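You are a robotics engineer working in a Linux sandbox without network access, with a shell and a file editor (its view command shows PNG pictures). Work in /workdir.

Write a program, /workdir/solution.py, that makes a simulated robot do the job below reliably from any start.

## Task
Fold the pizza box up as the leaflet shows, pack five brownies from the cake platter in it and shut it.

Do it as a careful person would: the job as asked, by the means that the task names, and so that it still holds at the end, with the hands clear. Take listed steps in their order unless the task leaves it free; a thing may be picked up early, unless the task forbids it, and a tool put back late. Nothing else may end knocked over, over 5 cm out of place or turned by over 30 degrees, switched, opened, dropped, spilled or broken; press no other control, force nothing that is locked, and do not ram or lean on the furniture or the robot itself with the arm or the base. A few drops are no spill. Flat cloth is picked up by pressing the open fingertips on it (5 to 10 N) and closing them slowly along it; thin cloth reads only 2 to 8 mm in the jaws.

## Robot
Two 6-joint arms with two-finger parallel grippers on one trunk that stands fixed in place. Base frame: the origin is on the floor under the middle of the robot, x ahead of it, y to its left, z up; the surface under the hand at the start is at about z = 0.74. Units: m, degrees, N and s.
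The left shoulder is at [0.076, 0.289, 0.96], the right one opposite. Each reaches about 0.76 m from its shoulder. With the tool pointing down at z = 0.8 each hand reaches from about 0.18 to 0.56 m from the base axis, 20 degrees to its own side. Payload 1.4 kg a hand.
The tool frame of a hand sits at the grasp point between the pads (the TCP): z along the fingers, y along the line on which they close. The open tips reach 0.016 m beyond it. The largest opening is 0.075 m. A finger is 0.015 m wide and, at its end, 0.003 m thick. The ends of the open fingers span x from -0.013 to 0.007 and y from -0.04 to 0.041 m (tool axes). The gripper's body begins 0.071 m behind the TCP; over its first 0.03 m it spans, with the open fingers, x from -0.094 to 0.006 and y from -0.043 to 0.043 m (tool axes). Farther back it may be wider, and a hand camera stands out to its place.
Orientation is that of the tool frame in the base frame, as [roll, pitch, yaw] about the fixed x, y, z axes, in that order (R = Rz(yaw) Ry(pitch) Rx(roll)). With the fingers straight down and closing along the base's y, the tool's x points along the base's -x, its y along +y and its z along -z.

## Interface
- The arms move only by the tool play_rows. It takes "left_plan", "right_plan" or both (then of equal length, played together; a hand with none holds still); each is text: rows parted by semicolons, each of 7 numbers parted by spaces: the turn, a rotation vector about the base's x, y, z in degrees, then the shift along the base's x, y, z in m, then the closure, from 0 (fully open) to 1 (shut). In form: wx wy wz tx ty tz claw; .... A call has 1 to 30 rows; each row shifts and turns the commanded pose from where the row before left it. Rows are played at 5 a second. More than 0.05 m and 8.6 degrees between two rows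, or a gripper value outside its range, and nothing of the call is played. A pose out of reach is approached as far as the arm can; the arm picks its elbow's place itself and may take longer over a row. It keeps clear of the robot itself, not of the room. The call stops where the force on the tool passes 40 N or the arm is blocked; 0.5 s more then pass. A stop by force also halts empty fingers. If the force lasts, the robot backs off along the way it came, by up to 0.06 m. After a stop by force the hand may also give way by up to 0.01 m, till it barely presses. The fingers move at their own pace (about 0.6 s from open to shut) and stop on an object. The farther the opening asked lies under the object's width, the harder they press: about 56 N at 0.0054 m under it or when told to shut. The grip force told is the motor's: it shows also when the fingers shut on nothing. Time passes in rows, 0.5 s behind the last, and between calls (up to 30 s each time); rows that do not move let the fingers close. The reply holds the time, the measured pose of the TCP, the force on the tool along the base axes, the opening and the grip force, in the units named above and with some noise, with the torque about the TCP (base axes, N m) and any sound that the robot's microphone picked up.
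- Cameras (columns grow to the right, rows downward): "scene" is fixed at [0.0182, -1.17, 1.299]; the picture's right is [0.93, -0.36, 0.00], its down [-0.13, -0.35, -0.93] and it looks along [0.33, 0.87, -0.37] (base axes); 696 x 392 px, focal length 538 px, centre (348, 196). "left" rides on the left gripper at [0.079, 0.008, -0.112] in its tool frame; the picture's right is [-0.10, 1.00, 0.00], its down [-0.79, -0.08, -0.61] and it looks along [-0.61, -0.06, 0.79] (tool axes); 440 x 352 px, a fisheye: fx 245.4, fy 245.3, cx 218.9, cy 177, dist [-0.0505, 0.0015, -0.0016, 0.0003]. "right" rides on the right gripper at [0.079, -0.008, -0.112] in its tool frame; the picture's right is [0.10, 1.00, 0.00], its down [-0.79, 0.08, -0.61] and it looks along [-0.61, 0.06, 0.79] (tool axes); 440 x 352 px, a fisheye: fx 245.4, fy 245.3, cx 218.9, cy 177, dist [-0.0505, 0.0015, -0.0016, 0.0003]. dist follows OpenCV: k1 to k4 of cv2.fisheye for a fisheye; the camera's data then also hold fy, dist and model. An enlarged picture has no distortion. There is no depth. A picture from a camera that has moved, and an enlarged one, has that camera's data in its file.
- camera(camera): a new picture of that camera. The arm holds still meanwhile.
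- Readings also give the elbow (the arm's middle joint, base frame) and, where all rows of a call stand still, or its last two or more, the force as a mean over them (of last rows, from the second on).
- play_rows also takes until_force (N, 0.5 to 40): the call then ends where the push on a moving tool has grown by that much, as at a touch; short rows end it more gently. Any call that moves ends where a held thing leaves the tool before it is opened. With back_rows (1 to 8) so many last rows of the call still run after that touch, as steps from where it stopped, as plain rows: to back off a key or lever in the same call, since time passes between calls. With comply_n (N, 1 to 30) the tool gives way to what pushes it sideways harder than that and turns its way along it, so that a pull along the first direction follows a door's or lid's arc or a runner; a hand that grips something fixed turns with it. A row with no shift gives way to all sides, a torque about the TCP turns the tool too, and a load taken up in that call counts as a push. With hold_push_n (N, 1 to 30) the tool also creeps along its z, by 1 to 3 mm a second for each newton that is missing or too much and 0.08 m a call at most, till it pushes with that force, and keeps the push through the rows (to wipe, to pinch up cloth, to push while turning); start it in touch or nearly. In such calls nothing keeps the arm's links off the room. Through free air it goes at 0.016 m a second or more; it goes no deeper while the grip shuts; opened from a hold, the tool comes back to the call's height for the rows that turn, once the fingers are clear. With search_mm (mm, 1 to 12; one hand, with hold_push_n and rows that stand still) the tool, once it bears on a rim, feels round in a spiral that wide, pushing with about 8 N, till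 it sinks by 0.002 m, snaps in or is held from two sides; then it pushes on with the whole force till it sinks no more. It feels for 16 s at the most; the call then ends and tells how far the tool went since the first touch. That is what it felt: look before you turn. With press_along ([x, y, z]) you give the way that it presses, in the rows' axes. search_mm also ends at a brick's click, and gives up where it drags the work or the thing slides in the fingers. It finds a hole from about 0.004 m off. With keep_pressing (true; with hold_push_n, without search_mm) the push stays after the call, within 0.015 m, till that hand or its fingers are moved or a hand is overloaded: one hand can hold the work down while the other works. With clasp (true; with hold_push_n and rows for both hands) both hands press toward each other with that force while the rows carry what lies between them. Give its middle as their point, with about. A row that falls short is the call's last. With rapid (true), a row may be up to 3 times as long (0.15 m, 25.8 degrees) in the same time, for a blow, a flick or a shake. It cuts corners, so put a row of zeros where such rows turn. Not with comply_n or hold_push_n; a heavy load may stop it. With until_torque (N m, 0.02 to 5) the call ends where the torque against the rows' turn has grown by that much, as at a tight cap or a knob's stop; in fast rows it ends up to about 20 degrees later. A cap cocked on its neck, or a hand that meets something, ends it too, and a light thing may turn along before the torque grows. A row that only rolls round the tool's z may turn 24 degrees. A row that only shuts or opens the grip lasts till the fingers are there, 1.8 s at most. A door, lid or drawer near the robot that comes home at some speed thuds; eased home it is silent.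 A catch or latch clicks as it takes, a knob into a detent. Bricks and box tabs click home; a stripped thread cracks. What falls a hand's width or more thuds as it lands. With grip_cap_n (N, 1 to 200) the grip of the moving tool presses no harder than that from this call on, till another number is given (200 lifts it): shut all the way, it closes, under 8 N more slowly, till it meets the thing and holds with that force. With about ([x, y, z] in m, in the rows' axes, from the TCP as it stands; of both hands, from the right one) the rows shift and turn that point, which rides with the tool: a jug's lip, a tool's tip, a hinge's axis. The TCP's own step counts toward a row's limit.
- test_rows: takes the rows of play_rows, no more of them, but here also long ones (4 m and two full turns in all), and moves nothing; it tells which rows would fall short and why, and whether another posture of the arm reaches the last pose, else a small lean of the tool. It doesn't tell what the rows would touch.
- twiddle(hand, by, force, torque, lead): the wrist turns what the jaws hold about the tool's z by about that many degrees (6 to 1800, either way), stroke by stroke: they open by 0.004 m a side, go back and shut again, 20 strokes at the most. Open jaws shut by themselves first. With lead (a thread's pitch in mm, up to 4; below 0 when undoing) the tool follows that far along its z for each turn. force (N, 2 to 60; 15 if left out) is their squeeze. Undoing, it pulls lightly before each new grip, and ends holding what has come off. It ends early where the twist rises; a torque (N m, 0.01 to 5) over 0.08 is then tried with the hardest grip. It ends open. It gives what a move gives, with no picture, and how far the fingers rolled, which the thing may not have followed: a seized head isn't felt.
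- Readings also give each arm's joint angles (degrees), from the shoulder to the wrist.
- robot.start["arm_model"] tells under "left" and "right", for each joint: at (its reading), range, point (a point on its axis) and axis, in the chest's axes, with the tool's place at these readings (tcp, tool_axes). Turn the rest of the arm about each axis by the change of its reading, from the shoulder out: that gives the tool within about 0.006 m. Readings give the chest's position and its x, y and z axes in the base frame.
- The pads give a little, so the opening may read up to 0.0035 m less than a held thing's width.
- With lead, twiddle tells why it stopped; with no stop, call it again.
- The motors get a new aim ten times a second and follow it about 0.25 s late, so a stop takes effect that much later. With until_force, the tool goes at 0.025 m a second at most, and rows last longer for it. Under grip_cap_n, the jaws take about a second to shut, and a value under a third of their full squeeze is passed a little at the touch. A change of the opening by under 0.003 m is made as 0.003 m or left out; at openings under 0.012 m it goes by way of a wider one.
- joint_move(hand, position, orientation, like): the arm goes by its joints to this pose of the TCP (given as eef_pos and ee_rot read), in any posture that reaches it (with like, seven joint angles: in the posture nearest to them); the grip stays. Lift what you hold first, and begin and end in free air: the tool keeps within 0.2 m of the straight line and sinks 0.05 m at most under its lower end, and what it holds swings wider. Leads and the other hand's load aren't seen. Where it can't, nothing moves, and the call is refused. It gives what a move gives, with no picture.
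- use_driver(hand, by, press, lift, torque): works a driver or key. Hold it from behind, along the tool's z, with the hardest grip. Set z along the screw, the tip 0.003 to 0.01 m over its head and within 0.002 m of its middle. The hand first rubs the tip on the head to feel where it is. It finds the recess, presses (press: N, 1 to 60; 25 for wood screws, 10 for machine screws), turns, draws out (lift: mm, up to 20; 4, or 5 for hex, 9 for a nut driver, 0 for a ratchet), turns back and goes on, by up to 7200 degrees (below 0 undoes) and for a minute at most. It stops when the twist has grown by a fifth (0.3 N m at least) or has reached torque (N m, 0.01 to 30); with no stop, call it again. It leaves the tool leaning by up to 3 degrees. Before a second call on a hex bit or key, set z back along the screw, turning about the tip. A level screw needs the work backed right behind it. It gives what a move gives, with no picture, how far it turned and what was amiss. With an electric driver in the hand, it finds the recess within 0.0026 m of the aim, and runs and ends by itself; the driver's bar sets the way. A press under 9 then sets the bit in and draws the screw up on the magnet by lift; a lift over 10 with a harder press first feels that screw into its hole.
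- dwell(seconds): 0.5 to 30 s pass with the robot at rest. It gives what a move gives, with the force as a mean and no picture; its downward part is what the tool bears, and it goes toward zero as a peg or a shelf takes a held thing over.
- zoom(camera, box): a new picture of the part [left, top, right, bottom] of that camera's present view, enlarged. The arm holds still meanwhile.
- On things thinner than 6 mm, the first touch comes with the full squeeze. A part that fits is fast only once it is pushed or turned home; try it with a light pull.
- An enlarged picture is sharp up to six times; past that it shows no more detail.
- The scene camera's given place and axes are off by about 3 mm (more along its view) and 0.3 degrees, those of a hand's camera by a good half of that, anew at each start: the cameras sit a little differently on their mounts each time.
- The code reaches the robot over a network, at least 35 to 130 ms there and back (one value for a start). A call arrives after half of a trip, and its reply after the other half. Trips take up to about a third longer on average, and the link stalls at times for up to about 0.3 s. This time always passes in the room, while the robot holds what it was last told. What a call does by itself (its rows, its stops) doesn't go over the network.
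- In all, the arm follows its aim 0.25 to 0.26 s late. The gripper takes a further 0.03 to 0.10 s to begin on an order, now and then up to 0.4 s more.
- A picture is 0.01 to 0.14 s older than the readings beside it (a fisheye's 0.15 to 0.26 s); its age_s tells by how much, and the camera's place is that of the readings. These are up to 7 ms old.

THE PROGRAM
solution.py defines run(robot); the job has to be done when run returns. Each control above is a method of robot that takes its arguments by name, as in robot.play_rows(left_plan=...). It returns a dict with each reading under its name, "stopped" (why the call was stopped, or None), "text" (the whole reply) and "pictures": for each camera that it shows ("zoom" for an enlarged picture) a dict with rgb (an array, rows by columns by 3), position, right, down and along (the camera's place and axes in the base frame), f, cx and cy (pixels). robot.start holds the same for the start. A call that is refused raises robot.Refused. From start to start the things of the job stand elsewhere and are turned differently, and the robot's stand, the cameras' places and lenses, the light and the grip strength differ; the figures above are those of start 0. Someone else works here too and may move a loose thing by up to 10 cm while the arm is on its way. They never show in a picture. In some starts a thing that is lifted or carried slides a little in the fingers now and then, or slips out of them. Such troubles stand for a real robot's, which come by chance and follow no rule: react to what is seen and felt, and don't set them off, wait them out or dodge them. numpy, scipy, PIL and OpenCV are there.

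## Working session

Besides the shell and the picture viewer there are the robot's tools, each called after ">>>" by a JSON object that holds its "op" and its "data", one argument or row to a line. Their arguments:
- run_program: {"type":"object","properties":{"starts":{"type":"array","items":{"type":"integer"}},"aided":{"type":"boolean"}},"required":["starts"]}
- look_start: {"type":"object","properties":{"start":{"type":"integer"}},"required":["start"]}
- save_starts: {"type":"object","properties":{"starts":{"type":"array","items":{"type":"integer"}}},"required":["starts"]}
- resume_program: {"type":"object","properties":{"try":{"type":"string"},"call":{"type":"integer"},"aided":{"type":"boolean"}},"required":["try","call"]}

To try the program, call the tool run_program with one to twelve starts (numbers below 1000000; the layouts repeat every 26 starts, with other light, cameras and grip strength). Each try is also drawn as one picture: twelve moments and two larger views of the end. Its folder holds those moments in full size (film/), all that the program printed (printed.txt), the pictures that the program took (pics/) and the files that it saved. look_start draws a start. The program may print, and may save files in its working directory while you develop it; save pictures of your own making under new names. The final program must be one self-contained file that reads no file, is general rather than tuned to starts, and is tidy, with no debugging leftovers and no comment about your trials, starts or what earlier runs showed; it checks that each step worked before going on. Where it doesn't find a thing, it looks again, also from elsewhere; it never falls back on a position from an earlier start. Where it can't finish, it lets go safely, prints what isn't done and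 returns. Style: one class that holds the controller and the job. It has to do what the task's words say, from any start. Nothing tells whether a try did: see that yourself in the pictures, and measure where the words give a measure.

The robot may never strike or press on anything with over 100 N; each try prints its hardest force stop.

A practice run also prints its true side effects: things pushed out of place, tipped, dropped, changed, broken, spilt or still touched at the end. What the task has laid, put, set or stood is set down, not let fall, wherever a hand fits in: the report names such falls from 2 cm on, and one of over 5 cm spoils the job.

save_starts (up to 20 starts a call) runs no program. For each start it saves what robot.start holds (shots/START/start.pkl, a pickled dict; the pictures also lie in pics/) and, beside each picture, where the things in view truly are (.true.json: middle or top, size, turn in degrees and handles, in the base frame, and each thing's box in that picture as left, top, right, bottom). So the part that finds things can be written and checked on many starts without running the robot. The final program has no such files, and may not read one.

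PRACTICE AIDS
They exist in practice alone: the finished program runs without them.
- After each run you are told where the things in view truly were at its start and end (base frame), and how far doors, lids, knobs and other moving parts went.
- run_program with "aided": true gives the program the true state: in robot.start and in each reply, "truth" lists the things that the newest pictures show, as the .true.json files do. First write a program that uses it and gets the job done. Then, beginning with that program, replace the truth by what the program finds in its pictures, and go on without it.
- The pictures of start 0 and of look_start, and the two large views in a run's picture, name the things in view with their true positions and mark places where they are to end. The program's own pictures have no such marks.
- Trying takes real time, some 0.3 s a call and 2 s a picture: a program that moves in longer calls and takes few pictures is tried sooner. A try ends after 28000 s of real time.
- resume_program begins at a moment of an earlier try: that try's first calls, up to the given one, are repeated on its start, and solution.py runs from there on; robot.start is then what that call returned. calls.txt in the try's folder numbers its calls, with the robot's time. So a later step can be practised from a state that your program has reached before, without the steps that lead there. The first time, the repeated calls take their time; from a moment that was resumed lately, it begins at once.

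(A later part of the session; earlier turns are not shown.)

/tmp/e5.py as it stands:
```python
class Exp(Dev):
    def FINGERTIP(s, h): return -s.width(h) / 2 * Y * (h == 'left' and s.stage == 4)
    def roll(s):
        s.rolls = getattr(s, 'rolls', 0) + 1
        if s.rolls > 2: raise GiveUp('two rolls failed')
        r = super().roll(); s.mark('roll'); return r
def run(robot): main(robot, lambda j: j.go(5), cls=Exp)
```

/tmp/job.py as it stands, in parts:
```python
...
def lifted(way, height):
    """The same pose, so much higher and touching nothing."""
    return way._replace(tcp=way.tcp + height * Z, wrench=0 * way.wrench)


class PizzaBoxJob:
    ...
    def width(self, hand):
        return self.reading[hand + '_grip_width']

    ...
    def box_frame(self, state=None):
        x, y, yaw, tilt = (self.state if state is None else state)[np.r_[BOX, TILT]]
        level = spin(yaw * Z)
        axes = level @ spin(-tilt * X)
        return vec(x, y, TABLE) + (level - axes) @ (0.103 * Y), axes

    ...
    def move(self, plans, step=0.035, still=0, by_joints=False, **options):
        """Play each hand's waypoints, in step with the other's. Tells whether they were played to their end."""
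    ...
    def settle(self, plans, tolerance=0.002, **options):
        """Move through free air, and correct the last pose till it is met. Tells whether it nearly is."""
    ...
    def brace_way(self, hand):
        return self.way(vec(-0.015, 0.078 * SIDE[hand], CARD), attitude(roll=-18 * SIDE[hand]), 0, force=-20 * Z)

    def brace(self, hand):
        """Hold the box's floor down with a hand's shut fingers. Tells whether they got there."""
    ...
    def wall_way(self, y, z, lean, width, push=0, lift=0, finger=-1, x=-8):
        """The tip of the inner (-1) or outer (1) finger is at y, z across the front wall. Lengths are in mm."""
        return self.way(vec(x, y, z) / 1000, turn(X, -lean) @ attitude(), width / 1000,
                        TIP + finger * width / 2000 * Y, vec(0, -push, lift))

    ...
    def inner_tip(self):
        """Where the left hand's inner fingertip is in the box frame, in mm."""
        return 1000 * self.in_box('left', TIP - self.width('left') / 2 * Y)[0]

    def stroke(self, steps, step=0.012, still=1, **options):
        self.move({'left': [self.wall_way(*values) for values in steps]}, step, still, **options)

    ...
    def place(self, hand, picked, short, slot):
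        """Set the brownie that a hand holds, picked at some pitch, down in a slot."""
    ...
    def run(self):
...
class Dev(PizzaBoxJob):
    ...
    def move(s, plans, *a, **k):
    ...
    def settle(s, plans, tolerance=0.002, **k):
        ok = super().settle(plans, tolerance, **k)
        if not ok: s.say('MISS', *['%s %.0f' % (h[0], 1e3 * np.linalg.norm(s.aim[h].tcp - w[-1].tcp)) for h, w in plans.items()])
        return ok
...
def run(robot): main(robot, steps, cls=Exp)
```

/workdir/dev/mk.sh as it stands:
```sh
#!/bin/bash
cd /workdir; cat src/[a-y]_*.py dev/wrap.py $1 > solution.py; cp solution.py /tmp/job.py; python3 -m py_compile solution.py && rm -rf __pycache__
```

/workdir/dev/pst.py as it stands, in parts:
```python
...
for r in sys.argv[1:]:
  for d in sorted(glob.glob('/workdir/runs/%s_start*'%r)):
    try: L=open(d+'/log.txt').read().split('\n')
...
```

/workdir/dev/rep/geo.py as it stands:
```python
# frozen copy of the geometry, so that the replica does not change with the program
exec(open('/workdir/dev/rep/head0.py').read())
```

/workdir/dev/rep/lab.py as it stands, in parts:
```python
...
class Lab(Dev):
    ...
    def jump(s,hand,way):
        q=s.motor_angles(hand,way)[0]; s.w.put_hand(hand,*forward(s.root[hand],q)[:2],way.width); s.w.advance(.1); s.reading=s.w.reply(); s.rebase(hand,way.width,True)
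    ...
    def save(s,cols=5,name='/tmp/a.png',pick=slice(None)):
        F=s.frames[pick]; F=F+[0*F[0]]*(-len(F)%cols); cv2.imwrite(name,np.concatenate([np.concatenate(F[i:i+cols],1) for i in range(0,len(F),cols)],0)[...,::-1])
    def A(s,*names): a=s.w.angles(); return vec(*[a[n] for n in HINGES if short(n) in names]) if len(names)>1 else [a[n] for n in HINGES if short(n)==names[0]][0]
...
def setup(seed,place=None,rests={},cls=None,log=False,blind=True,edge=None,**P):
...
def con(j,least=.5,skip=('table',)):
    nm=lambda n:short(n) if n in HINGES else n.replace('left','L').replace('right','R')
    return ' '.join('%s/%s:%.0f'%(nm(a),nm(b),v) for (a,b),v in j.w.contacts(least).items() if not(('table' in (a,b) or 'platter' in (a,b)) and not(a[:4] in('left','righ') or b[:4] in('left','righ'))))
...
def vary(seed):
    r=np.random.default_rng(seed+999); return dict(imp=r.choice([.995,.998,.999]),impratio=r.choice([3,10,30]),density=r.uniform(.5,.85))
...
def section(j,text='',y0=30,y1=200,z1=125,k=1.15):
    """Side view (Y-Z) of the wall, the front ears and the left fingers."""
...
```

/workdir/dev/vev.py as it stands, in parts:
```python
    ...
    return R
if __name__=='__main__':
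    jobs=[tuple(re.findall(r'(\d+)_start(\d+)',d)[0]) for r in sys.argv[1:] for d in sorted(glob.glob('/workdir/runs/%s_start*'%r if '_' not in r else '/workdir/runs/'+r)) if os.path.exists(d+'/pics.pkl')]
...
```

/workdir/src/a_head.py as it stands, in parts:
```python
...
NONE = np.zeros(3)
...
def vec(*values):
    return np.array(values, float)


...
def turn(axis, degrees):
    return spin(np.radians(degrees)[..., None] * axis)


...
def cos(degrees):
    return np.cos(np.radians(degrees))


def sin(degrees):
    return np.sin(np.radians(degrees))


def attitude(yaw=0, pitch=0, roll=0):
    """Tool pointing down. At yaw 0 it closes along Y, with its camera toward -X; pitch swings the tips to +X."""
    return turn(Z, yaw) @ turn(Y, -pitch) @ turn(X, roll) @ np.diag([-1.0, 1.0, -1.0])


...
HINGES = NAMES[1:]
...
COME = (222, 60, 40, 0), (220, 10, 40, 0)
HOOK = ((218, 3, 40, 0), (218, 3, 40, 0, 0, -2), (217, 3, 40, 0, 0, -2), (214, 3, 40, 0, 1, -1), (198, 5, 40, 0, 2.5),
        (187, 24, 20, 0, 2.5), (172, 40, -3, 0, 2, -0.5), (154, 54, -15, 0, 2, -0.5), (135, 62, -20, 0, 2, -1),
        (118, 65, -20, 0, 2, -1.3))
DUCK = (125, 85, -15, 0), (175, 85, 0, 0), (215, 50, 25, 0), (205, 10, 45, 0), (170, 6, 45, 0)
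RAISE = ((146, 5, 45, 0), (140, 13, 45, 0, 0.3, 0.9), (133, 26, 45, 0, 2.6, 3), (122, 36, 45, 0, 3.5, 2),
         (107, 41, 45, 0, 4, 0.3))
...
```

>>> {"op": "run_program", "data": {
  "starts": [2,6,13,18,21,23,0,9],
  "aided": true
}}

```text
start 2: the program ran to its end; ended at 42 s after 28 calls; force stops 0; side effects: none; picture: runs/069_start2/film.png
truly, at the start (base frame, m): pizza box middle [0.351, -0.021, 0.741], turned 173.0 degrees; brownie middle [0.563, -0.164, 0.757], turned -88.0 degrees; pizza box inside top [0.351, -0.023, 0.743], turned 173.0 degrees; brownie middle [0.562, 0.069, 0.757], turned -87.0 degrees; brownie middle [0.562, -0.086, 0.757], turned -91.0 degrees; brownie middle [0.562, -0.241, 0.757], turned -87.0 degrees; brownie middle [0.561, -0.009, 0.757], turned -92.0 degrees; pizza box right front ear middle [0.246, 0.12, 0.741], turned to -0.0 degrees (shut 90.0, open 0.0); pizza box right side middle [0.23, -0.006, 0.741], turned to 0.0 degrees (shut 90.0, open 0.0); pizza box front wall middle [0.367, 0.105, 0.741], turned to -0.0 degrees (shut 90.0, open 0.0); pizza box lid flap middle [0.305, -0.385, 0.741], turned to 0.0 degrees (shut 90.0, open 0.0); pizza box wall top middle [0.371, 0.134, 0.741], turned to -0.0 degrees (shut 90.0, open 0.0); pizza box inner wall middle [0.374, 0.162, 0.741], turned to 0.0 degrees (shut 90.0, open 0.0); pizza box right back ear middle [0.214, -0.132, 0.741], turned to 0.0 degrees (shut 90.0, open 0.0); pizza box back wall middle [0.335, -0.148, 0.741], turned to -0.0 degrees (shut 90.0, open 0.0); pizza box right lid wing middle [0.208, -0.258, 0.741], turned to 0.0 degrees (shut 90.0, open 0.0)
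truly, at the end (base frame, m): pizza box middle [0.352, -0.02, 0.742], turned 173.0 degrees; brownie middle [0.563, -0.164, 0.757], turned -88.0 degrees; pizza box inside top [0.351, -0.022, 0.743], turned 173.0 degrees; brownie middle [0.562, 0.069, 0.757], turned -87.0 degrees; brownie middle [0.562, -0.086, 0.757], turned -91.0 degrees; brownie middle [0.562, -0.241, 0.757], turned -87.0 degrees; brownie middle [0.561, -0.009, 0.757], turned -92.0 degrees; pizza box inner wall middle [0.374, 0.161, 0.751], turned to 22.3 degrees (shut 90.0, open 0.0); pizza box wall top middle [0.371, 0.135, 0.742], turned to 0.1 degrees (shut 90.0, open 0.0); pizza box front wall middle [0.367, 0.106, 0.742], turned to -0.0 degrees (shut 90.0, open 0.0); pizza box right front ear middle [0.246, 0.121, 0.742], turned to 0.0 degrees (shut 90.0, open 0.0); pizza box left front ear middle [0.489, 0.091, 0.742], turned to 0.0 degrees (shut 90.0, open 0.0); pizza box right side middle [0.23, -0.005, 0.742], turned to 0.0 degrees (shut 90.0, open 0.0); pizza box lid flap middle [0.306, -0.384, 0.741], turned to 0.0 degrees (shut 90.0, open 0.0); pizza box left side middle [0.473, -0.036, 0.742], turned to 0.0 degrees (shut 90.0, open 0.0); pizza box lid middle [0.32, -0.268, 0.741], turned to 0.0 degrees (shut 90.0, open 0.0)
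truly, parts that move: pizza box right front ear turns from 90 (shut) to 0 (open) degrees: -0 at the start, -0 to -0 on the way, 0 at the end; pizza box right side turns from 90 (shut) to 0 (open) degrees: 0 at the start, 0 to 0 on the way, 0 at the end; pizza box front wall turns from 90 (shut) to 0 (open) degrees: -0 at the start, -0.1 to -0 on the way, -0 at the end; pizza box lid flap turns from 90 (shut) to 0 (open) degrees: 0 at the start, 0 to 0 on the way, 0 at the end; pizza box wall top turns from 90 (shut) to 0 (open) degrees: -0 at the start, -0 to 9.2 on the way, 0.1 at the end; pizza box inner wall turns from 90 (shut) to 0 (open) degrees: 0 at the start, 0 to 50.9 on the way, 22.3 at the end; pizza box right back ear turns from 90 (shut) to 0 (open) degrees: 0 at the start, 0 to 0 on the way, 0 at the end; pizza box back wall turns from 90 (shut) to 0 (open) degrees: -0 at the start, -0 to -0 on the way, -0 at the end
stage1 #17 t22; pinch True #28; MARK end #28 t42 IW=22;

start 6: the program ran to its end; ended at 76 s after 53 calls; force stops 0; side effects: none; picture: runs/069_start6/film.png
truly, at the start (base frame, m): pizza box middle [0.28, -0.1, 0.741], turned -169.0 degrees; brownie middle [0.515, -0.095, 0.757], turned -91.0 degrees; pizza box inside top [0.28, -0.102, 0.743], turned -169.0 degrees; brownie middle [0.514, -0.017, 0.757], turned -92.0 degrees; brownie middle [0.516, 0.06, 0.757], turned -87.0 degrees; brownie middle [0.515, -0.25, 0.757], turned -87.0 degrees; brownie middle [0.516, -0.172, 0.757], turned -88.0 degrees; pizza box back wall middle [0.305, -0.225, 0.741], turned to -0.0 degrees (shut 90.0, open 0.0); pizza box lid middle [0.329, -0.344, 0.741], turned to 0.0 degrees (shut 90.0, open 0.0); pizza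 box right back ear middle [0.185, -0.248, 0.741], turned to 0.0 degrees (shut 90.0, open 0.0); pizza box right lid wing middle [0.219, -0.37, 0.741], turned to 0.0 degrees (shut 90.0, open 0.0); pizza box left back ear middle [0.424, -0.2, 0.741], turned to 0.0 degrees (shut 90.0, open 0.0); pizza box left lid wing middle [0.439, -0.326, 0.741], turned to 0.0 degrees (shut 90.0, open 0.0); pizza box right side middle [0.16, -0.124, 0.741], turned to 0.0 degrees (shut 90.0, open 0.0); pizza box left side middle [0.4, -0.076, 0.741], turned to 0.0 degrees (shut 90.0, open 0.0); pizza box lid flap middle [0.351, -0.46, 0.741], turned to 0.0 degrees (shut 90.0, open 0.0)
truly, at the end (base frame, m): pizza box middle [0.272, 0.031, 0.742], turned -166.0 degrees; brownie middle [0.515, -0.095, 0.757], turned -91.0 degrees; pizza box inside top [0.272, 0.029, 0.743], turned -166.0 degrees; brownie middle [0.514, -0.017, 0.757], turned -92.0 degrees; brownie middle [0.516, 0.06, 0.757], turned -87.0 degrees; brownie middle [0.515, -0.25, 0.757], turned -87.0 degrees; brownie middle [0.516, -0.172, 0.757], turned -88.0 degrees; pizza box left side middle [0.391, 0.06, 0.742], turned to 0.0 degrees (shut 90.0, open 0.0); pizza box front wall middle [0.242, 0.155, 0.742], turned to 0.0 degrees (shut 90.0, open 0.0); pizza box back wall middle [0.302, -0.093, 0.742], turned to 0.0 degrees (shut 90.0, open 0.0); pizza box left front ear middle [0.36, 0.183, 0.742], turned to 0.0 degrees (shut 90.0, open 0.0); pizza box left back ear middle [0.42, -0.064, 0.742], turned to 0.1 degrees (shut 90.0, open 0.0); pizza box wall top middle [0.235, 0.183, 0.742], turned to 0.0 degrees (shut 90.0, open 0.0); pizza box right side middle [0.153, 0.002, 0.742], turned to 0.0 degrees (shut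 90.0, open 0.0); pizza box inner wall middle [0.228, 0.21, 0.742], turned to 0.0 degrees (shut 90.0, open 0.0); pizza box right front ear middle [0.123, 0.126, 0.742], turned to 0.0 degrees (shut 90.0, open 0.0)
truly, parts that move: pizza box back wall turns from 90 (shut) to 0 (open) degrees: -0 at the start, -0 to -0 on the way, 0 at the end; pizza box lid turns from 90 (shut) to 0 (open) degrees: 0 at the start, 0 to 0 on the way, 0 at the end; pizza box right back ear turns from 90 (shut) to 0 (open) degrees: 0 at the start, 0 to 0 on the way, 0 at the end; pizza box right lid wing turns from 90 (shut) to 0 (open) degrees: 0 at the start, 0 to 0 on the way, 0 at the end; pizza box left back ear turns from 90 (shut) to 0 (open) degrees: 0 at the start, 0 to 0.1 on the way, 0.1 at the end; pizza box left lid wing turns from 90 (shut) to 0 (open) degrees: 0 at the start, 0 to 0 on the way, 0 at the end; pizza box right side turns from 90 (shut) to 0 (open) degrees: 0 at the start, 0 to 0 on the way, 0 at the end; pizza box left side turns from 90 (shut) to 0 (open) degrees: 0 at the start, 0 to 0 on the way, 0 at the end
stage1 #17 t22; GIVEUP the box cannot be brought to where it can be worked on
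MARK end #53 t76 ;

start 13: the program ran to its end; ended at 83 s after 55 calls; force stops 0; side effects: none; picture: runs/069_start13/film.png
truly, at the start (base frame, m): pizza box middle [0.476, -0.11, 0.741], turned 174.0 degrees; brownie middle [0.716, -0.172, 0.757], turned -88.0 degrees; pizza box inside top [0.475, -0.112, 0.743], turned 174.0 degrees; brownie middle [0.714, -0.017, 0.757], turned -92.0 degrees; brownie middle [0.715, -0.25, 0.757], turned -87.0 degrees; brownie middle [0.716, 0.06, 0.757], turned -87.0 degrees; brownie middle [0.715, -0.095, 0.757], turned -91.0 degrees; pizza box right back ear middle [0.342, -0.224, 0.741], turned to 0.0 degrees (shut 90.0, open 0.0); pizza box right side middle [0.354, -0.098, 0.741], turned to 0.0 degrees (shut 90.0, open 0.0); pizza box right lid wing middle [0.339, -0.351, 0.741], turned to 0.0 degrees (shut 90.0, open 0.0); pizza box back wall middle [0.463, -0.237, 0.741], turned to -0.0 degrees (shut 90.0, open 0.0); pizza box right front ear middle [0.367, 0.029, 0.741], turned to -0.0 degrees (shut 90.0, open 0.0); pizza box lid middle [0.451, -0.358, 0.741], turned to 0.0 degrees (shut 90.0, open 0.0); pizza box inner wall middle [0.494, 0.074, 0.741], turned to 0.0 degrees (shut 90.0, open 0.0); pizza box wall top middle [0.491, 0.045, 0.741], turned to -0.0 degrees (shut 90.0, open 0.0); pizza box front wall middle [0.488, 0.017, 0.741], turned to -0.0 degrees (shut 90.0, open 0.0)
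truly, at the end (base frame, m): pizza box middle [0.408, -0.024, 0.742], turned 179.0 degrees; brownie middle [0.716, -0.172, 0.757], turned -88.0 degrees; pizza box inside top [0.408, -0.026, 0.743], turned 179.0 degrees; brownie middle [0.714, -0.017, 0.757], turned -92.0 degrees; brownie middle [0.715, -0.25, 0.757], turned -87.0 degrees; brownie middle [0.716, 0.06, 0.757], turned -87.0 degrees; brownie middle [0.715, -0.095, 0.757], turned -91.0 degrees; pizza box inner wall middle [0.41, 0.16, 0.749], turned to -1.0 degrees (shut 90.0, open 0.0); pizza box wall top middle [0.41, 0.132, 0.742], turned to 14.7 degrees (shut 90.0, open 0.0); pizza box front wall middle [0.409, 0.103, 0.742], turned to -0.0 degrees (shut 90.0, open 0.0); pizza box right front ear middle [0.287, 0.105, 0.742], turned to 0.0 degrees (shut 90.0, open 0.0); pizza box left front ear middle [0.531, 0.102, 0.742], turned to 0.0 degrees (shut 90.0, open 0.0); pizza box right side middle [0.286, -0.023, 0.742], turned to 0.0 degrees (shut 90.0, open 0.0); pizza box left side middle [0.53, -0.025, 0.742], turned to 0.0 degrees (shut 90.0, open 0.0); pizza box lid flap middle [0.404, -0.391, 0.742], turned to 0.0 degrees (shut 90.0, open 0.0); pizza box right lid wing middle [0.293, -0.276, 0.741], turned to -0.0 degrees (shut 90.0, open 0.0)
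truly, parts that move: pizza box right back ear turns from 90 (shut) to 0 (open) degrees: 0 at the start, 0 to 0 on the way, 0 at the end; pizza box right side turns from 90 (shut) to 0 (open) degrees: 0 at the start, 0 to 0 on the way, 0 at the end; pizza box right lid wing turns from 90 (shut) to 0 (open) degrees: 0 at the start, 0 to 0 on the way, -0 at the end; pizza box back wall turns from 90 (shut) to 0 (open) degrees: -0 at the start, -0 to -0 on the way, -0 at the end; pizza box right front ear turns from 90 (shut) to 0 (open) degrees: -0 at the start, -0 to -0 on the way, 0 at the end; pizza box lid turns from 90 (shut) to 0 (open) degrees: 0 at the start, 0 to 0 on the way, 0 at the end; pizza box inner wall turns from 90 (shut) to 0 (open) degrees: 0 at the start, -1 to 13 on the way, -1 at the end; pizza box wall top turns from 90 (shut) to 0 (open) degrees: -0 at the start, -0 to 38.7 on the way, 14.7 at the end
stage1 #17 t21; pinch False #36; pinch False #45; pinch True #55; MARK end #55 t82 WT=15;

start 18: the program ran to its end; ended at 64 s after 41 calls; force stops 0; side effects: none; picture: runs/069_start18/film.png
truly, at the start (base frame, m): pizza box middle [0.406, 0.026, 0.741], turned 170.0 degrees; brownie middle [0.61, -0.141, 0.757], turned -87.0 degrees; pizza box inside top [0.406, 0.024, 0.743], turned 170.0 degrees; brownie middle [0.61, 0.014, 0.757], turned -91.0 degrees; brownie middle [0.611, 0.169, 0.757], turned -87.0 degrees; brownie middle [0.609, 0.092, 0.757], turned -92.0 degrees; brownie middle [0.611, -0.063, 0.757], turned -88.0 degrees; pizza box right front ear middle [0.307, 0.172, 0.741], turned to -0.0 degrees (shut 90.0, open 0.0); pizza box lid middle [0.364, -0.22, 0.741], turned to 0.0 degrees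 (shut 90.0, open 0.0); pizza box back wall middle [0.385, -0.1, 0.741], turned to -0.0 degrees (shut 90.0, open 0.0); pizza box right side middle [0.286, 0.046, 0.741], turned to 0.0 degrees (shut 90.0, open 0.0); pizza box front wall middle [0.428, 0.151, 0.741], turned to -0.0 degrees (shut 90.0, open 0.0); pizza box right lid wing middle [0.253, -0.205, 0.741], turned to 0.0 degrees (shut 90.0, open 0.0); pizza box right back ear middle [0.265, -0.079, 0.741], turned to 0.0 degrees (shut 90.0, open 0.0); pizza box wall top middle [0.433, 0.18, 0.741], turned to -0.0 degrees (shut 90.0, open 0.0); pizza box left lid wing middle [0.474, -0.242, 0.741], turned to 0.0 degrees (shut 90.0, open 0.0)
truly, at the end (base frame, m): pizza box middle [0.407, 0.025, 0.742], turned 170.0 degrees; brownie middle [0.61, -0.141, 0.757], turned -87.0 degrees; pizza box inside top [0.406, 0.023, 0.743], turned 170.0 degrees; brownie middle [0.61, 0.014, 0.757], turned -91.0 degrees; brownie middle [0.611, 0.169, 0.757], turned -87.0 degrees; brownie middle [0.609, 0.092, 0.757], turned -92.0 degrees; brownie middle [0.611, -0.063, 0.757], turned -88.0 degrees; pizza box inner wall middle [0.437, 0.204, 0.753], turned to 17.7 degrees (shut 90.0, open 0.0); pizza box wall top middle [0.433, 0.179, 0.742], turned to 7.0 degrees (shut 90.0, open 0.0); pizza box front wall middle [0.428, 0.15, 0.742], turned to -0.0 degrees (shut 90.0, open 0.0); pizza box right front ear middle [0.308, 0.171, 0.742], turned to 0.0 degrees (shut 90.0, open 0.0); pizza box left front ear middle [0.548, 0.13, 0.742], turned to 0.1 degrees (shut 90.0, open 0.0); pizza box right side middle [0.286, 0.045, 0.742], turned to 0.0 degrees (shut 90.0, open 0.0); pizza box left side middle [0.527, 0.004, 0.742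], turned to 0.0 degrees (shut 90.0, open 0.0); pizza box lid flap middle [0.345, -0.337, 0.741], turned to 0.0 degrees (shut 90.0, open 0.0); cake platter middle [0.61, 0.014, 0.743], turned -90.0 degrees
truly, parts that move: pizza box right front ear turns from 90 (shut) to 0 (open) degrees: -0 at the start, -0 to -0 on the way, 0 at the end; pizza box lid turns from 90 (shut) to 0 (open) degrees: 0 at the start, 0 to 0 on the way, 0 at the end; pizza box back wall turns from 90 (shut) to 0 (open) degrees: -0 at the start, -0 to -0 on the way, -0 at the end; pizza box right side turns from 90 (shut) to 0 (open) degrees: 0 at the start, 0 to 0 on the way, 0 at the end; pizza box front wall turns from 90 (shut) to 0 (open) degrees: -0 at the start, -0.1 to -0 on the way, -0 at the end; pizza box right lid wing turns from 90 (shut) to 0 (open) degrees: 0 at the start, 0 to 0 on the way, 0 at the end; pizza box right back ear turns from 90 (shut) to 0 (open) degrees: 0 at the start, 0 to 0 on the way, 0 at the end; pizza box wall top turns from 90 (shut) to 0 (open) degrees: -0 at the start, -0 to 23.1 on the way, 7 at the end
stage1 #17 t22; pinch False #29; pinch True #41; MARK end #41 t64 WT=7 IW=18;

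start 21: the program ran to its end; ended at 80 s after 53 calls; force stops 0; side effects: none; picture: runs/069_start21/film.png
truly, at the start (base frame, m): pizza box middle [0.449, -0.026, 0.741], turned -179.0 degrees; brownie middle [0.664, -0.017, 0.757], turned -92.0 degrees; pizza box inside top [0.449, -0.028, 0.743], turned -179.0 degrees; brownie middle [0.666, 0.06, 0.757], turned -87.0 degrees; brownie middle [0.665, -0.25, 0.757], turned -87.0 degrees; brownie middle [0.665, -0.095, 0.757], turned -91.0 degrees; brownie middle [0.666, -0.172, 0.757], turned -88.0 degrees; pizza box right back ear middle [0.328, -0.154, 0.741], turned to 0.0 degrees (shut 90.0, open 0.0); pizza box right front ear middle [0.326, 0.1, 0.741], turned to -0.0 degrees (shut 90.0, open 0.0); pizza box right lid wing middle [0.339, -0.28, 0.741], turned to 0.0 degrees (shut 90.0, open 0.0); pizza box right side middle [0.327, -0.028, 0.741], turned to 0.0 degrees (shut 90.0, open 0.0); pizza box back wall middle [0.45, -0.154, 0.741], turned to -0.0 degrees (shut 90.0, open 0.0); pizza box front wall middle [0.448, 0.101, 0.741], turned to -0.0 degrees (shut 90.0, open 0.0); pizza box wall top middle [0.447, 0.13, 0.741], turned to -0.0 degrees (shut 90.0, open 0.0); pizza box lid middle [0.451, -0.276, 0.741], turned to 0.0 degrees (shut 90.0, open 0.0); pizza box inner wall middle [0.447, 0.158, 0.741], turned to 0.0 degrees (shut 90.0, open 0.0)
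truly, at the end (base frame, m): pizza box middle [0.392, 0.004, 0.742], turned -177.0 degrees; brownie middle [0.664, -0.017, 0.757], turned -92.0 degrees; pizza box inside top [0.392, 0.002, 0.743], turned -177.0 degrees; brownie middle [0.666, 0.06, 0.757], turned -87.0 degrees; brownie middle [0.665, -0.25, 0.757], turned -87.0 degrees; brownie middle [0.665, -0.095, 0.757], turned -91.0 degrees; brownie middle [0.666, -0.172, 0.757], turned -88.0 degrees; pizza box inner wall middle [0.382, 0.187, 0.75], turned to 2.5 degrees (shut 90.0, open 0.0); pizza box wall top middle [0.383, 0.16, 0.742], turned to 13.6 degrees (shut 90.0, open 0.0); pizza box front wall middle [0.385, 0.131, 0.742], turned to -0.0 degrees (shut 90.0, open 0.0); pizza box right front ear middle [0.263, 0.125, 0.742], turned to 0.0 degrees (shut 90.0, open 0.0); pizza box left front ear middle [0.507, 0.138, 0.742], turned to 0.0 degrees (shut 90.0, open 0.0); pizza box right side middle [0.27, -0.003, 0.742], turned to 0.0 degrees (shut 90.0, open 0.0); pizza box left side middle [0.514, 0.011, 0.742], turned to 0.0 degrees (shut 90.0, open 0.0); pizza box lid flap middle [0.412, -0.362, 0.742], turned to 0.0 degrees (shut 90.0, open 0.0); pizza box right lid wing middle [0.294, -0.254, 0.742], turned to 0.0 degrees (shut 90.0, open 0.0)
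truly, parts that move: pizza box right back ear turns from 90 (shut) to 0 (open) degrees: 0 at the start, 0 to 0 on the way, 0 at the end; pizza box right front ear turns from 90 (shut) to 0 (open) degrees: -0 at the start, -0 to -0 on the way, 0 at the end; pizza box right lid wing turns from 90 (shut) to 0 (open) degrees: 0 at the start, 0 to 0 on the way, 0 at the end; pizza box right side turns from 90 (shut) to 0 (open) degrees: 0 at the start, 0 to 0 on the way, 0 at the end; pizza box back wall turns from 90 (shut) to 0 (open) degrees: -0 at the start, -0 to -0 on the way, -0 at the end; pizza box front wall turns from 90 (shut) to 0 (open) degrees: -0 at the start, -0.1 to -0 on the way, -0 at the end; pizza box wall top turns from 90 (shut) to 0 (open) degrees: -0 at the start, -0 to 17.5 on the way, 13.6 at the end; pizza box lid turns from 90 (shut) to 0 (open) degrees: 0 at the start, 0 to 0 on the way, 0 at the end
stage1 #17 t22; pinch False #35; pinch False #44; pinch False #53; MARK end #53 t80 WT=14 IW=2;

start 23: the program ran to its end; ended at 82 s after 49 calls; force stops 0; side effects: none; picture: runs/069_start23/film.png
truly, at the start (base frame, m): pizza box middle [0.452, 0.036, 0.741], turned 173.0 degrees; brownie middle [0.664, 0.133, 0.757], turned -92.0 degrees; pizza box inside top [0.451, 0.034, 0.743], turned 173.0 degrees; brownie middle [0.665, 0.055, 0.757], turned -91.0 degrees; brownie middle [0.666, -0.022, 0.757], turned -88.0 degrees; brownie middle [0.666, 0.21, 0.757], turned -87.0 degrees; brownie middle [0.665, -0.1, 0.757], turned -87.0 degrees; pizza box right front ear middle [0.345, 0.176, 0.741], turned to -0.0 degrees (shut 90.0, open 0.0); pizza box right back ear middle [0.316, -0.076, 0.741], turned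 to 0.0 degrees (shut 90.0, open 0.0); pizza box right side middle [0.33, 0.05, 0.741], turned to 0.0 degrees (shut 90.0, open 0.0); pizza box right lid wing middle [0.311, -0.202, 0.741], turned to 0.0 degrees (shut 90.0, open 0.0); pizza box front wall middle [0.466, 0.162, 0.741], turned to -0.0 degrees (shut 90.0, open 0.0); pizza box wall top middle [0.47, 0.191, 0.741], turned to -0.0 degrees (shut 90.0, open 0.0); pizza box inner wall middle [0.473, 0.219, 0.741], turned to 0.0 degrees (shut 90.0, open 0.0); pizza box back wall middle [0.437, -0.091, 0.741], turned to -0.0 degrees (shut 90.0, open 0.0); pizza box lid middle [0.423, -0.212, 0.741], turned to 0.0 degrees (shut 90.0, open 0.0)
truly, at the end (base frame, m): pizza box middle [0.452, 0.037, 0.742], turned 173.0 degrees; brownie middle [0.664, 0.133, 0.757], turned -92.0 degrees; pizza box inside top [0.452, 0.036, 0.743], turned 173.0 degrees; brownie middle [0.665, 0.055, 0.757], turned -91.0 degrees; brownie middle [0.666, -0.022, 0.757], turned -88.0 degrees; brownie middle [0.666, 0.21, 0.757], turned -87.0 degrees; brownie middle [0.665, -0.1, 0.757], turned -87.0 degrees; pizza box inner wall middle [0.472, 0.218, 0.754], turned to 0.2 degrees (shut 90.0, open 0.0); pizza box wall top middle [0.469, 0.192, 0.743], turned to 22.5 degrees (shut 90.0, open 0.0); pizza box front wall middle [0.466, 0.164, 0.741], turned to -0.0 degrees (shut 90.0, open 0.0); pizza box right front ear middle [0.345, 0.178, 0.742], turned to 0.0 degrees (shut 90.0, open 0.0); pizza box left front ear middle [0.587, 0.15, 0.742], turned to 0.0 degrees (shut 90.0, open 0.0); pizza box right side middle [0.33, 0.051, 0.742], turned to 0.0 degrees (shut 90.0, open 0.0); pizza box left side middle [0.573, 0.023, 0.742],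 turned to 0.0 degrees (shut 90.0, open 0.0); cake platter middle [0.665, 0.055, 0.743], turned -90.0 degrees; pizza box lid flap middle [0.41, -0.327, 0.741], turned to 0.0 degrees (shut 90.0, open 0.0)
truly, parts that move: pizza box right front ear turns from 90 (shut) to 0 (open) degrees: -0 at the start, -0 to -0 on the way, 0 at the end; pizza box right back ear turns from 90 (shut) to 0 (open) degrees: 0 at the start, 0 to 0 on the way, 0 at the end; pizza box right side turns from 90 (shut) to 0 (open) degrees: 0 at the start, 0 to 0 on the way, 0 at the end; pizza box right lid wing turns from 90 (shut) to 0 (open) degrees: 0 at the start, 0 to 0 on the way, 0 at the end; pizza box front wall turns from 90 (shut) to 0 (open) degrees: -0 at the start, -0.1 to -0 on the way, -0 at the end; pizza box wall top turns from 90 (shut) to 0 (open) degrees: -0 at the start, -0 to 52 on the way, 22.5 at the end; pizza box inner wall turns from 90 (shut) to 0 (open) degrees: 0 at the start, -1.4 to 13.2 on the way, 0.2 at the end; pizza box back wall turns from 90 (shut) to 0 (open) degrees: -0 at the start, -0 to -0 on the way, -0 at the end
stage1 #17 t24; pinch False #28; pinch False #39; pinch True #49; MARK end #49 t82 WT=22;

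start 0: the program ran to its end; ended at 55 s after 35 calls; force stops 0; side effects: none; picture: runs/069_start0/film.png
truly, at the start (base frame, m): pizza box middle [0.428, -0.04, 0.741], turned -177.0 degrees; brownie middle [0.615, -0.2, 0.757], turned -87.0 degrees; pizza box inside top [0.428, -0.041, 0.743], turned -177.0 degrees; brownie middle [0.616, -0.122, 0.757], turned -88.0 degrees; brownie middle [0.614, 0.033, 0.757], turned -92.0 degrees; brownie middle [0.616, 0.11, 0.757], turned -87.0 degrees; brownie middle [0.615, -0.045, 0.757], turned -91.0 degrees; pizza box right front ear middle [0.299, 0.081, 0.741], turned to -0.0 degrees (shut 90.0, open 0.0); pizza box right back ear middle [0.313, -0.173, 0.741], turned to 0.0 degrees (shut 90.0, open 0.0); pizza box right lid wing middle [0.33, -0.298, 0.741], turned to 0.0 degrees (shut 90.0, open 0.0); pizza box back wall middle [0.435, -0.167, 0.741], turned to -0.0 degrees (shut 90.0, open 0.0); pizza box front wall middle [0.421, 0.088, 0.741], turned to -0.0 degrees (shut 90.0, open 0.0); pizza box wall top middle [0.42, 0.116, 0.741], turned to -0.0 degrees (shut 90.0, open 0.0); pizza box inner wall middle [0.418, 0.145, 0.741], turned to 0.0 degrees (shut 90.0, open 0.0); pizza box lid middle [0.441, -0.289, 0.741], turned to 0.0 degrees (shut 90.0, open 0.0); pizza box right side middle [0.306, -0.046, 0.741], turned to 0.0 degrees (shut 90.0, open 0.0)
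truly, at the end (base frame, m): pizza box middle [0.364, -0.008, 0.742], turned -172.0 degrees; brownie middle [0.615, -0.2, 0.757], turned -87.0 degrees; pizza box inside top [0.364, -0.01, 0.743], turned -172.0 degrees; brownie middle [0.616, -0.122, 0.757], turned -88.0 degrees; brownie middle [0.614, 0.033, 0.757], turned -92.0 degrees; brownie middle [0.616, 0.11, 0.757], turned -87.0 degrees; brownie middle [0.615, -0.045, 0.757], turned -91.0 degrees; pizza box inner wall middle [0.339, 0.174, 0.749], turned to 3.4 degrees (shut 90.0, open 0.0); pizza box wall top middle [0.343, 0.146, 0.742], turned to 11.0 degrees (shut 90.0, open 0.0); pizza box front wall middle [0.347, 0.118, 0.742], turned to -0.0 degrees (shut 90.0, open 0.0); pizza box right front ear middle [0.226, 0.102, 0.742], turned to 0.0 degrees (shut 90.0, open 0.0); pizza box left front ear middle [0.468, 0.134, 0.742], turned to 0.1 degrees (shut 90.0, open 0.0); pizza box right side middle [0.242, -0.024, 0.742], turned to 0.0 degrees (shut 90.0, open 0.0); pizza box left side middle [0.485, 0.008, 0.742], turned to 0.1 degrees (shut 90.0, open 0.0); pizza box lid flap middle [0.412, -0.372, 0.742], turned to 0.0 degrees (shut 90.0, open 0.0); pizza box right lid wing middle [0.286, -0.274, 0.742], turned to 0.0 degrees (shut 90.0, open 0.0)
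truly, parts that move: pizza box right front ear turns from 90 (shut) to 0 (open) degrees: -0 at the start, -0 to -0 on the way, 0 at the end; pizza box right back ear turns from 90 (shut) to 0 (open) degrees: 0 at the start, 0 to 0 on the way, 0 at the end; pizza box right lid wing turns from 90 (shut) to 0 (open) degrees: 0 at the start, 0 to 0 on the way, 0 at the end; pizza box back wall turns from 90 (shut) to 0 (open) degrees: -0 at the start, -0 to -0 on the way, -0 at the end; pizza box front wall turns from 90 (shut) to 0 (open) degrees: -0 at the start, -0.1 to -0 on the way, -0 at the end; pizza box wall top turns from 90 (shut) to 0 (open) degrees: -0 at the start, -0 to 32.3 on the way, 11 at the end; pizza box inner wall turns from 90 (shut) to 0 (open) degrees: 0 at the start, 0 to 18.1 on the way, 3.4 at the end; pizza box lid turns from 90 (shut) to 0 (open) degrees: 0 at the start, 0 to 0 on the way, -0 at the end
stage1 #17 t22; pinch True #35; MARK end #35 t55 WT=11 IW=3;

start 9: the program ran to its end; ended at 75 s after 46 calls; force stops 0; side effects: none; picture: runs/069_start9/film.png
truly, at the start (base frame, m): pizza box middle [0.357, 0.06, 0.741], turned -178.0 degrees; brownie middle [0.565, 0.055, 0.757], turned -91.0 degrees; pizza box inside top [0.357, 0.059, 0.743], turned -178.0 degrees; brownie middle [0.564, 0.133, 0.757], turned -92.0 degrees; brownie middle [0.565, -0.1, 0.757], turned -87.0 degrees; brownie middle [0.566, -0.022, 0.757], turned -88.0 degrees; brownie middle [0.566, 0.21, 0.757], turned -87.0 degrees; pizza box right back ear middle [0.24, -0.071, 0.741], turned to 0.0 degrees (shut 90.0, open 0.0); pizza box back wall middle [0.362, -0.067, 0.741], turned to -0.0 degrees (shut 90.0, open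 0.0); pizza box right side middle [0.235, 0.055, 0.741], turned to 0.0 degrees (shut 90.0, open 0.0); pizza box right lid wing middle [0.255, -0.197, 0.741], turned to 0.0 degrees (shut 90.0, open 0.0); pizza box right front ear middle [0.23, 0.183, 0.741], turned to -0.0 degrees (shut 90.0, open 0.0); pizza box front wall middle [0.352, 0.187, 0.741], turned to -0.0 degrees (shut 90.0, open 0.0); pizza box wall top middle [0.351, 0.216, 0.741], turned to -0.0 degrees (shut 90.0, open 0.0); pizza box lid middle [0.367, -0.189, 0.741], turned to 0.0 degrees (shut 90.0, open 0.0); pizza box inner wall middle [0.349, 0.245, 0.741], turned to 0.0 degrees (shut 90.0, open 0.0)
truly, at the end (base frame, m): pizza box middle [0.357, 0.064, 0.742], turned -178.0 degrees; brownie middle [0.565, 0.055, 0.757], turned -91.0 degrees; pizza box inside top [0.357, 0.062, 0.743], turned -178.0 degrees; brownie middle [0.564, 0.133, 0.757], turned -92.0 degrees; brownie middle [0.565, -0.1, 0.757], turned -87.0 degrees; brownie middle [0.566, -0.022, 0.757], turned -88.0 degrees; brownie middle [0.566, 0.21, 0.757], turned -87.0 degrees; pizza box inner wall middle [0.35, 0.248, 0.742], turned to -0.3 degrees (shut 90.0, open 0.0); pizza box wall top middle [0.351, 0.22, 0.742], turned to 0.4 degrees (shut 90.0, open 0.0); pizza box front wall middle [0.352, 0.191, 0.742], turned to -0.0 degrees (shut 90.0, open 0.0); pizza box right front ear middle [0.23, 0.187, 0.742], turned to 0.0 degrees (shut 90.0, open 0.0); pizza box left front ear middle [0.474, 0.196, 0.742], turned to 0.0 degrees (shut 90.0, open 0.0); pizza box right side middle [0.235, 0.059, 0.742], turned to 0.0 degrees (shut 90.0, open 0.0); pizza box left side middle [0.479, 0.069, 0.742], turned to 0.0 degrees (shut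 90.0, open 0.0); pizza box lid flap middle [0.371, -0.302, 0.741], turned to 0.0 degrees (shut 90.0, open 0.0); cake platter middle [0.565, 0.055, 0.743], turned -90.0 degrees
truly, parts that move: pizza box right back ear turns from 90 (shut) to 0 (open) degrees: 0 at the start, 0 to 0 on the way, 0 at the end; pizza box back wall turns from 90 (shut) to 0 (open) degrees: -0 at the start, -0 to -0 on the way, -0 at the end; pizza box right side turns from 90 (shut) to 0 (open) degrees: 0 at the start, 0 to 0 on the way, 0 at the end; pizza box right lid wing turns from 90 (shut) to 0 (open) degrees: 0 at the start, 0 to 0 on the way, 0 at the end; pizza box right front ear turns from 90 (shut) to 0 (open) degrees: -0 at the start, -0 to -0 on the way, 0 at the end; pizza box front wall turns from 90 (shut) to 0 (open) degrees: -0 at the start, -0.1 to -0 on the way, -0 at the end; pizza box wall top turns from 90 (shut) to 0 (open) degrees: -0 at the start, -0 to 3.2 on the way, 0.4 at the end; pizza box lid turns from 90 (shut) to 0 (open) degrees: 0 at the start, 0 to 0 on the way, 0 at the end
stage1 #17 t23; pinch False #27; pinch False #37; pinch False #46; MARK end #46 t75 ;
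```

```bash
cd /workdir; for n in 2 13 18 21 23 0 9; do echo == $n; grep -E "catch_edge|pinch" runs/069_start$n/log.txt | grep -v "SEE\|MARK\|PLAN" | sed -E 's/ t[0-9]+ [a-z_]+:[0-9]+//; s/ +/ /g; s/\|l -?[0-9]+,//; s/ F-?[0-9]+,/ F/; s/B[0-9]+,(-?[0-9]+),[-0-9.]+/B\1/; s/w7[45]\.[0-9] g[01] //; s/^#[0-9]+ //' | awk '{ if ($0 ~ /,(8[0-9]|9[0-9]) /) print $0; else if ($0 !~ /[0-9],1[0-9] F/) printf "%s | ", $0}' ; done
```

```text
== 2
IW=51 WT=9 143,8 w56.0 g6 F4,20  | IW=22 WT=0 138,86 F-1,-1 
== 13
B-21 IW=1 WT=1 141,85 F-0,1 
B-21 IW=1 WT=1 142,86 F1,-0 
B-24 IW=13 WT=39 146,-1 w54.2 g5 F6,14  | IW=-1 WT=15 139,87 F-0,0 
== 18
B25 WT=4 IW=6 149,3 w39.4 g0 F3,18  | 149,3 w39.4 g0 F3,18  | B23 131,78 F-0,-0  | IW=43 WT=23 144,2 w53.3 g2 F4,21  | IW=18 WT=7 138,81 F-0,-1 
== 21
B6 WT=12 IW=0 150,5 w41.8 g0 F4,17  | B5 137,87 F-1,0 
B5 140,84 F-0,-0 
B4 IW=2 WT=14 138,85 F0,-1 
== 23
WT=4 IW=-1 139,9 w43.9 g0 F2,19  | 138,85 F-1,0 
WT=12 IW=-1 139,9 w43.0 g0 F2,20  | 140,86 F1,-0 
B38 IW=13 WT=52 144,10 w54.1 g5 F4,22  | B37 IW=0 WT=22 139,85 F0,-0 
== 0
B-6 IW=18 WT=32 154,2 w51.8 g3 F7,14  | B-8 IW=3 WT=11 138,87 F-0,0 
== 9
B62 WT=0 IW=-0 139,7 w43.8 g0 F2,22  | 138,88 F0,-0 
B64 WT=0 IW=-0 145,8 w41.1 g0 F3,21  | B63 138,87 F-1,-1 
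B64 WT=0 IW=-0 141,8 w45.3 g0 F3,22  | 138,86 F-0,-1 
```

```bash
cd /workdir; cat > dev/pw.py <<'EOF'
# pw.py RUN: wall pinches in brief: the torque steps, the catch and the lean
import sys,re,glob
for d in sorted(glob.glob('/workdir/runs/%s_start*'%sys.argv[1])):
    print('==',d.split('start')[1]); L=[re.sub(r'\s+',' ',l) for l in open(d+'/log.txt')]; run=[]
    f=lambda l:re.sub(r'B\d+,(-?\d+),[-\d.]+',r'B\1',re.sub(r' F-?\d+,',' F',re.sub(r'\|l -?\d+,','',l.split(' ',3)[3]))).strip()
    for l in L:
        if re.match(r'#\d+ t\d+ catch',l): run.append(l)
        elif re.match(r'#\d+ t\d+ pinch',l) and run: print(' ',len(run),' | '.join(f(x) for x in run[-2:]+[l])); run=[]
EOF
python3 dev/pw.py 069
```

```text
== 0
  5 B-5 140,2 w74.9 g0 F-5,21 | B-4 IW=3 WT=3 146,2 w62.6 g15 F1,23 | B-6 IW=18 WT=32 154,2 w51.8 g3 F7,14
== 13
  7 144,-5 w75.0 g0 F-5,17 | B-20 IW=2 WT=3 152,-6 w57.6 g12 F0,18 | B-21 IW=1 WT=1 141,85 w75.0 g0 F-0,1
  5 142,-3 w75.0 g0 F-5,19 | B-20 IW=3 WT=3 148,-3 w58.2 g10 F0,19 | B-21 IW=1 WT=1 142,86 w75.0 g0 F1,-0
  5 142,-2 w75.0 g0 F-3,17 | B-20 IW=2 WT=2 142,-2 w65.8 g4 F0,20 | B-24 IW=13 WT=39 146,-1 w54.2 g5 F6,14
== 18
  5 140,-1 w75.1 g0 F-3,21 | B27 IW=2 WT=3 146,-0 w61.2 g9 F1,20 | B25 WT=4 IW=6 149,3 w39.4 g0 F3,18
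  7 139,-1 w74.9 g0 F-3,23 | B25 IW=8 WT=7 141,-0 w63.7 g8 F0,23 | IW=43 WT=23 144,2 w53.3 g2 F4,21
== 2
  5 140,3 w74.9 g0 F-3,24 | B-20 IW=2 WT=2 141,4 w67.2 g6 F2,25 | IW=51 WT=9 143,8 w56.0 g6 F4,20
== 21
  5 141,0 w75.0 g0 F-4,20 | B8 IW=2 WT=3 147,0 w61.7 g13 F2,20 | B6 WT=12 IW=0 150,5 w41.8 g0 F4,17
  5 141,1 w75.0 g0 F-4,20 | B7 IW=3 WT=14 146,1 w58.8 g12 F0,24 | B5 140,84 w74.5 g0 F-0,-0
  5 140,1 w74.8 g0 F-3,20 | B6 IW=5 WT=18 147,0 w58.0 g9 F-0,18 | B4 IW=2 WT=14 138,85 w75.0 g0 F0,-1
== 23
  5 141,4 w75.0 g0 F-1,26 | B37 IW=2 WT=2 140,4 w69.1 g4 F2,22 | WT=4 IW=-1 139,9 w43.9 g0 F2,19
  6 139,4 w75.0 g0 F-3,24 | B38 IW=-0 WT=6 139,5 w67.3 g6 F1,22 | WT=12 IW=-1 139,9 w43.0 g0 F2,20
  5 139,4 w74.7 g1 F-3,24 | B39 IW=1 WT=14 138,4 w67.3 g8 F1,22 | B38 IW=13 WT=52 144,10 w54.1 g5 F4,22
== 6
== 9
  4 138,3 w75.0 g0 F-3,24 | B61 IW=3 WT=3 138,3 w70.7 g6 F2,24 | B62 WT=0 IW=-0 139,7 w43.8 g0 F2,22
  5 139,3 w74.9 g1 F-3,25 | B63 IW=2 WT=2 145,4 w62.7 g7 F2,24 | B64 WT=0 IW=-0 145,8 w41.1 g0 F3,21
  4 139,4 w74.6 g0 F-3,26 | B65 IW=2 WT=2 139,4 w67.5 g6 F2,25 | B64 WT=0 IW=-0 141,8 w45.3 g0 F3,22
```

```bash
cd /workdir; grep -n -i "moment\|soft\|band" dev/rep/world.py | cut -c1-330; grep -n -i "finger\|pad" dev/rep/world.py | cut -c1-260 | head -12
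```

```text
6:P0 = dict(density=0.75, moment=1.25, keep=0.58, band=0.11, damp=0.012, mu_table=0.55, mu_pad=1.1, mu_card=0.72, dt=0.002, imp=0.998, tc=0.006,
7:          impratio=10, arm_fric=1.15, err=1.0, arm=4e-5, ear=1.3, side=1.4, noslip=0, cham=0.0, hard=0.02, soft=0.33, r0=30, fw=0.97, slot=(0.0905, 0.0968))
57:    soft = 'solref="%g 1" solimp="%g %g 0.001"' % (P['tc'], P['imp'] - .003, P['imp'])
66:        P['dt'], P['impratio'], P['noslip'], soft, P['density'] / CARD, P['mu_card'], P['mu_table'], P['mu_pad'], ''.join(meshes), bodies, world,
75:        for k, sp in (('moment', .15), ('keep', .03), ('mu_table', .1), ('mu_pad', .08)): P[k] *= 1 + sp * rng.uniform(-1, 1)
81:        s.M = np.array([(LENGTH.get(h) or LENGTH[h.split()[-1]]) * (P['ear'] if 'ear' in h.split() else P['fw'] if h == 'front wall' else P['side'] if 'side' in h else 1) for h in HINGES]) * P['moment']; s.rest = np.zeros(len(HINGES)); s.peak = np.zeros(len(HINGES))
127:        M = s.M * (0.85 + s.P["hard"] * ((np.abs(s.rest) + e) / 1.57 - .6)) * (1 - s.P['soft'] * (1 - np.exp(-np.degrees(np.abs(s.rest)) / s.P['r0'])))
128:        s.m.jnt_stiffness[s.hj] = M / e; s.m.qpos_spring[s.hq] = s.rest; s.m.dof_frictionloss[s.hv] = s.P['band'] * M
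6:P0 = dict(density=0.75, moment=1.25, keep=0.58, band=0.11, damp=0.012, mu_table=0.55, mu_pad=1.1, mu_card=0.72, dt=0.002, imp=0.998, tc=0.006,
42:        fore = FOREARM * vec(-np.sin(ELBOW_BEND), 0, np.cos(ELBOW_BEND)); fingers = ''
46:            fingers += '<body name="%sf%d" gravcomp="1">%s<joint name="%sf%d" type="slide" axis="0 %d 0" range="0 0.0375" armature="0.3" damping="25" solreflimit="0.004 1" solimplimit="0.99 0.999 0.001"/>%s</body>' % (h, k, I(0.05, NONE), h, k, k, mesh(v, '
51:            WRIST, I(.4, NONE), J(4, '1 0 0'), I(.6, [0, 0, .06]), J(5, '0 0 1'), f(WRIST_TO_TCP), I(.1, [0, 0, -.1]), body, fingers)
61:<default class="pad"><geom friction="%g 0.003" condim="3" priority="2" contype="4" conaffinity="11" rgba="0.12 0.12 0.12 1"/></default>
66:        P['dt'], P['impratio'], P['noslip'], soft, P['density'] / CARD, P['mu_card'], P['mu_table'], P['mu_pad'], ''.join(meshes), bodies, world,
75:        for k, sp in (('moment', .15), ('keep', .03), ('mu_table', .1), ('mu_pad', .08)): P[k] *= 1 + sp * rng.uniform(-1, 1)
```

```bash
cd /workdir; dev/mk.sh /tmp/e5.py; cat > /tmp/s22.py <<'EOF'
exec(open('/workdir/dev/rep/lab.py').read())
def prep(seed,log=False,kind=None,cls=None):
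    r=np.random.default_rng(seed); u=r.uniform; E=u(61,71); S=u(71,78); kind=kind or 'ABmB'[seed%4]; FW=0
    WT,IW=dict(A=(u(8,14),u(0,3)),m=(u(5,10),u(5,11)),B=(u(0,2),u(12,22)),R=((38,66),(46,30),(5,45),(45,15),(25,50))[r.integers(5)])[kind]
    if kind=='R': FW=u(40,60); E=max(E,FW+22+u(0,12))
    j=setup(seed,(.37+u(-.025,.015),u(-.03,.03),u(-4,4)),dict(fS=S+u(-2,2)+1,nS=S+u(-2,2)+1,fFE=E+u(-3,3),nFE=E+u(-3,3),fBE=88,nBE=88,FW=FW,WT=WT,IW=IW),edge=.58,log=log,cls=cls,
            mu_card=u(.55,.9),mu_pad=u(.95,1.25),fw=u(.85,1.1),moment=u(1.1,1.4),band=u(.06,.13),soft=u(.27,.38),side=u(1.15,1.7),ear=u(1.05,1.5),**vary(seed))
    j.w.M[HINGES.index('wall top')]*=dict(A=u(.85,1.1),B=u(1.05,1.3)).get(kind,u(.95,1.15))
    j.jump('right',lifted(j.brace_way('right'),.02)); j.jump('left',lifted(j.wall_way(*COME[1]),.01)); j.brace('right')
    j.settle({'left':[j.wall_way(*COME[1])]},.002); j.clicks=0; j.p0=j.w.place(); return j
def note(j,t,say=True,film=False):
    a=np.r_[j.A('FW','WT','IW'),j.A('fFE'),j.A('nFE'),j.A('fS'),j.A('nS'),j.inner_tip()[1:],1e3*j.width('left'),1e3*np.hypot(*(j.w.place()-j.p0)[:2])]
    say and print(t,a.round().astype(int),con(j).replace('floor/Rf-1','R')); film and section(j,t,y0=60,y1=220,z1=130); return a
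def top_way(j,rise,bend,width=0,moment=0,up=0,push=0,d=.005):
    tool=turn(X,rise+bend-90)@attitude(); crease=vec(-.008,.1015+.051*cos(rise),.0015+.051*sin(rise))
    way=j.way(crease+(d-up)*tool[:,2],tool,width,force=push*vec(0,sin(rise),-cos(rise)))
    return way._replace(wrench=way.wrench+np.r_[NONE,moment*j.box_frame()[1][:,0]])
def twist(j,say=False,film=False,d=.005,cap=25,M=.45,F=10,end=(12,92),rise=42):
    T=partial(top_way,j,d=d); n=lambda t:note(j,t,say,film)
    j.stroke([(150,38,45,0),(185,60,25,0),(180,112,10,0),(120,112,10,60)],.025,0); n('over')
    j.move({'left':[T(rise,38,.06,up=.03),T(rise,30,.05,up=.005)]},.02); n('down')
    j.move({'left':[T(rise,15,.02),T(rise,5,0)]},.012,still=3,grip_cap_n=cap); n('shut')
    for a in (1,2,3):
        j.move({'left':[T(rise+s*(end[0]-rise),s*end[1],0,M*min(3*s,1),push=F*min(3*s,1)) for s in (a/3-1/6,a/3)]},.012,still=2*(a==3)); b=n('twist')
    j.move({'left':[T(25,70,.02,up=.01),T(35,50,.04,up=.03),T(35,50,.04,up=.08)]},.02,still=1,grip_cap_n=200); return b,n('free')
if __name__=='__main__':
    j=prep(1); n=lambda t:note(j,t,True,True)
    j.stroke(HOOK,still=0); n('hook'); j.stroke(DUCK,.025,0); j.stroke(RAISE); n('raise'); twist(j,True,True); j.save(5)
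EOF
python3 /tmp/s22.py
```

```text
hook [ 37  13  81  66  67  73  74 127  67   0   0] R:25 IW/Lf-1:4
raise [ 86   1  41  89  88  69  70 109  42   0   0] R:30 FW/Lf-1:5 fFE/IW:1 IW/nFE:1
over [ 43   2  41  68  70  71  73 120 110  60   0] R:20
down [ 42   2  41  68  69  72  73 115  44  50   0] R:20
shut [ 43   1   3  69  70  72  73 136  36   3   0] R:30 FW/Lf-1:22 Lf1/WT:14 IW/Lf1:10 IW/Lf-1:3
twist [ 18  15  39  68  69  73  74 147  19   8   0] R:19 FW/Lf-1:33 IW/Lf1:21
twist [  7  37  46  68  69  73  75 151  10   8   0] R:30 FW/Lf-1:24 IW/Lf1:23
twist [  0  47  58  67  68  74  76 147   3   5   0] R:29 Lf-1/WT:17 IW/Lf1:4
free [ 36  24  41  67  68  74  76 131 106  40   0] R:24
```

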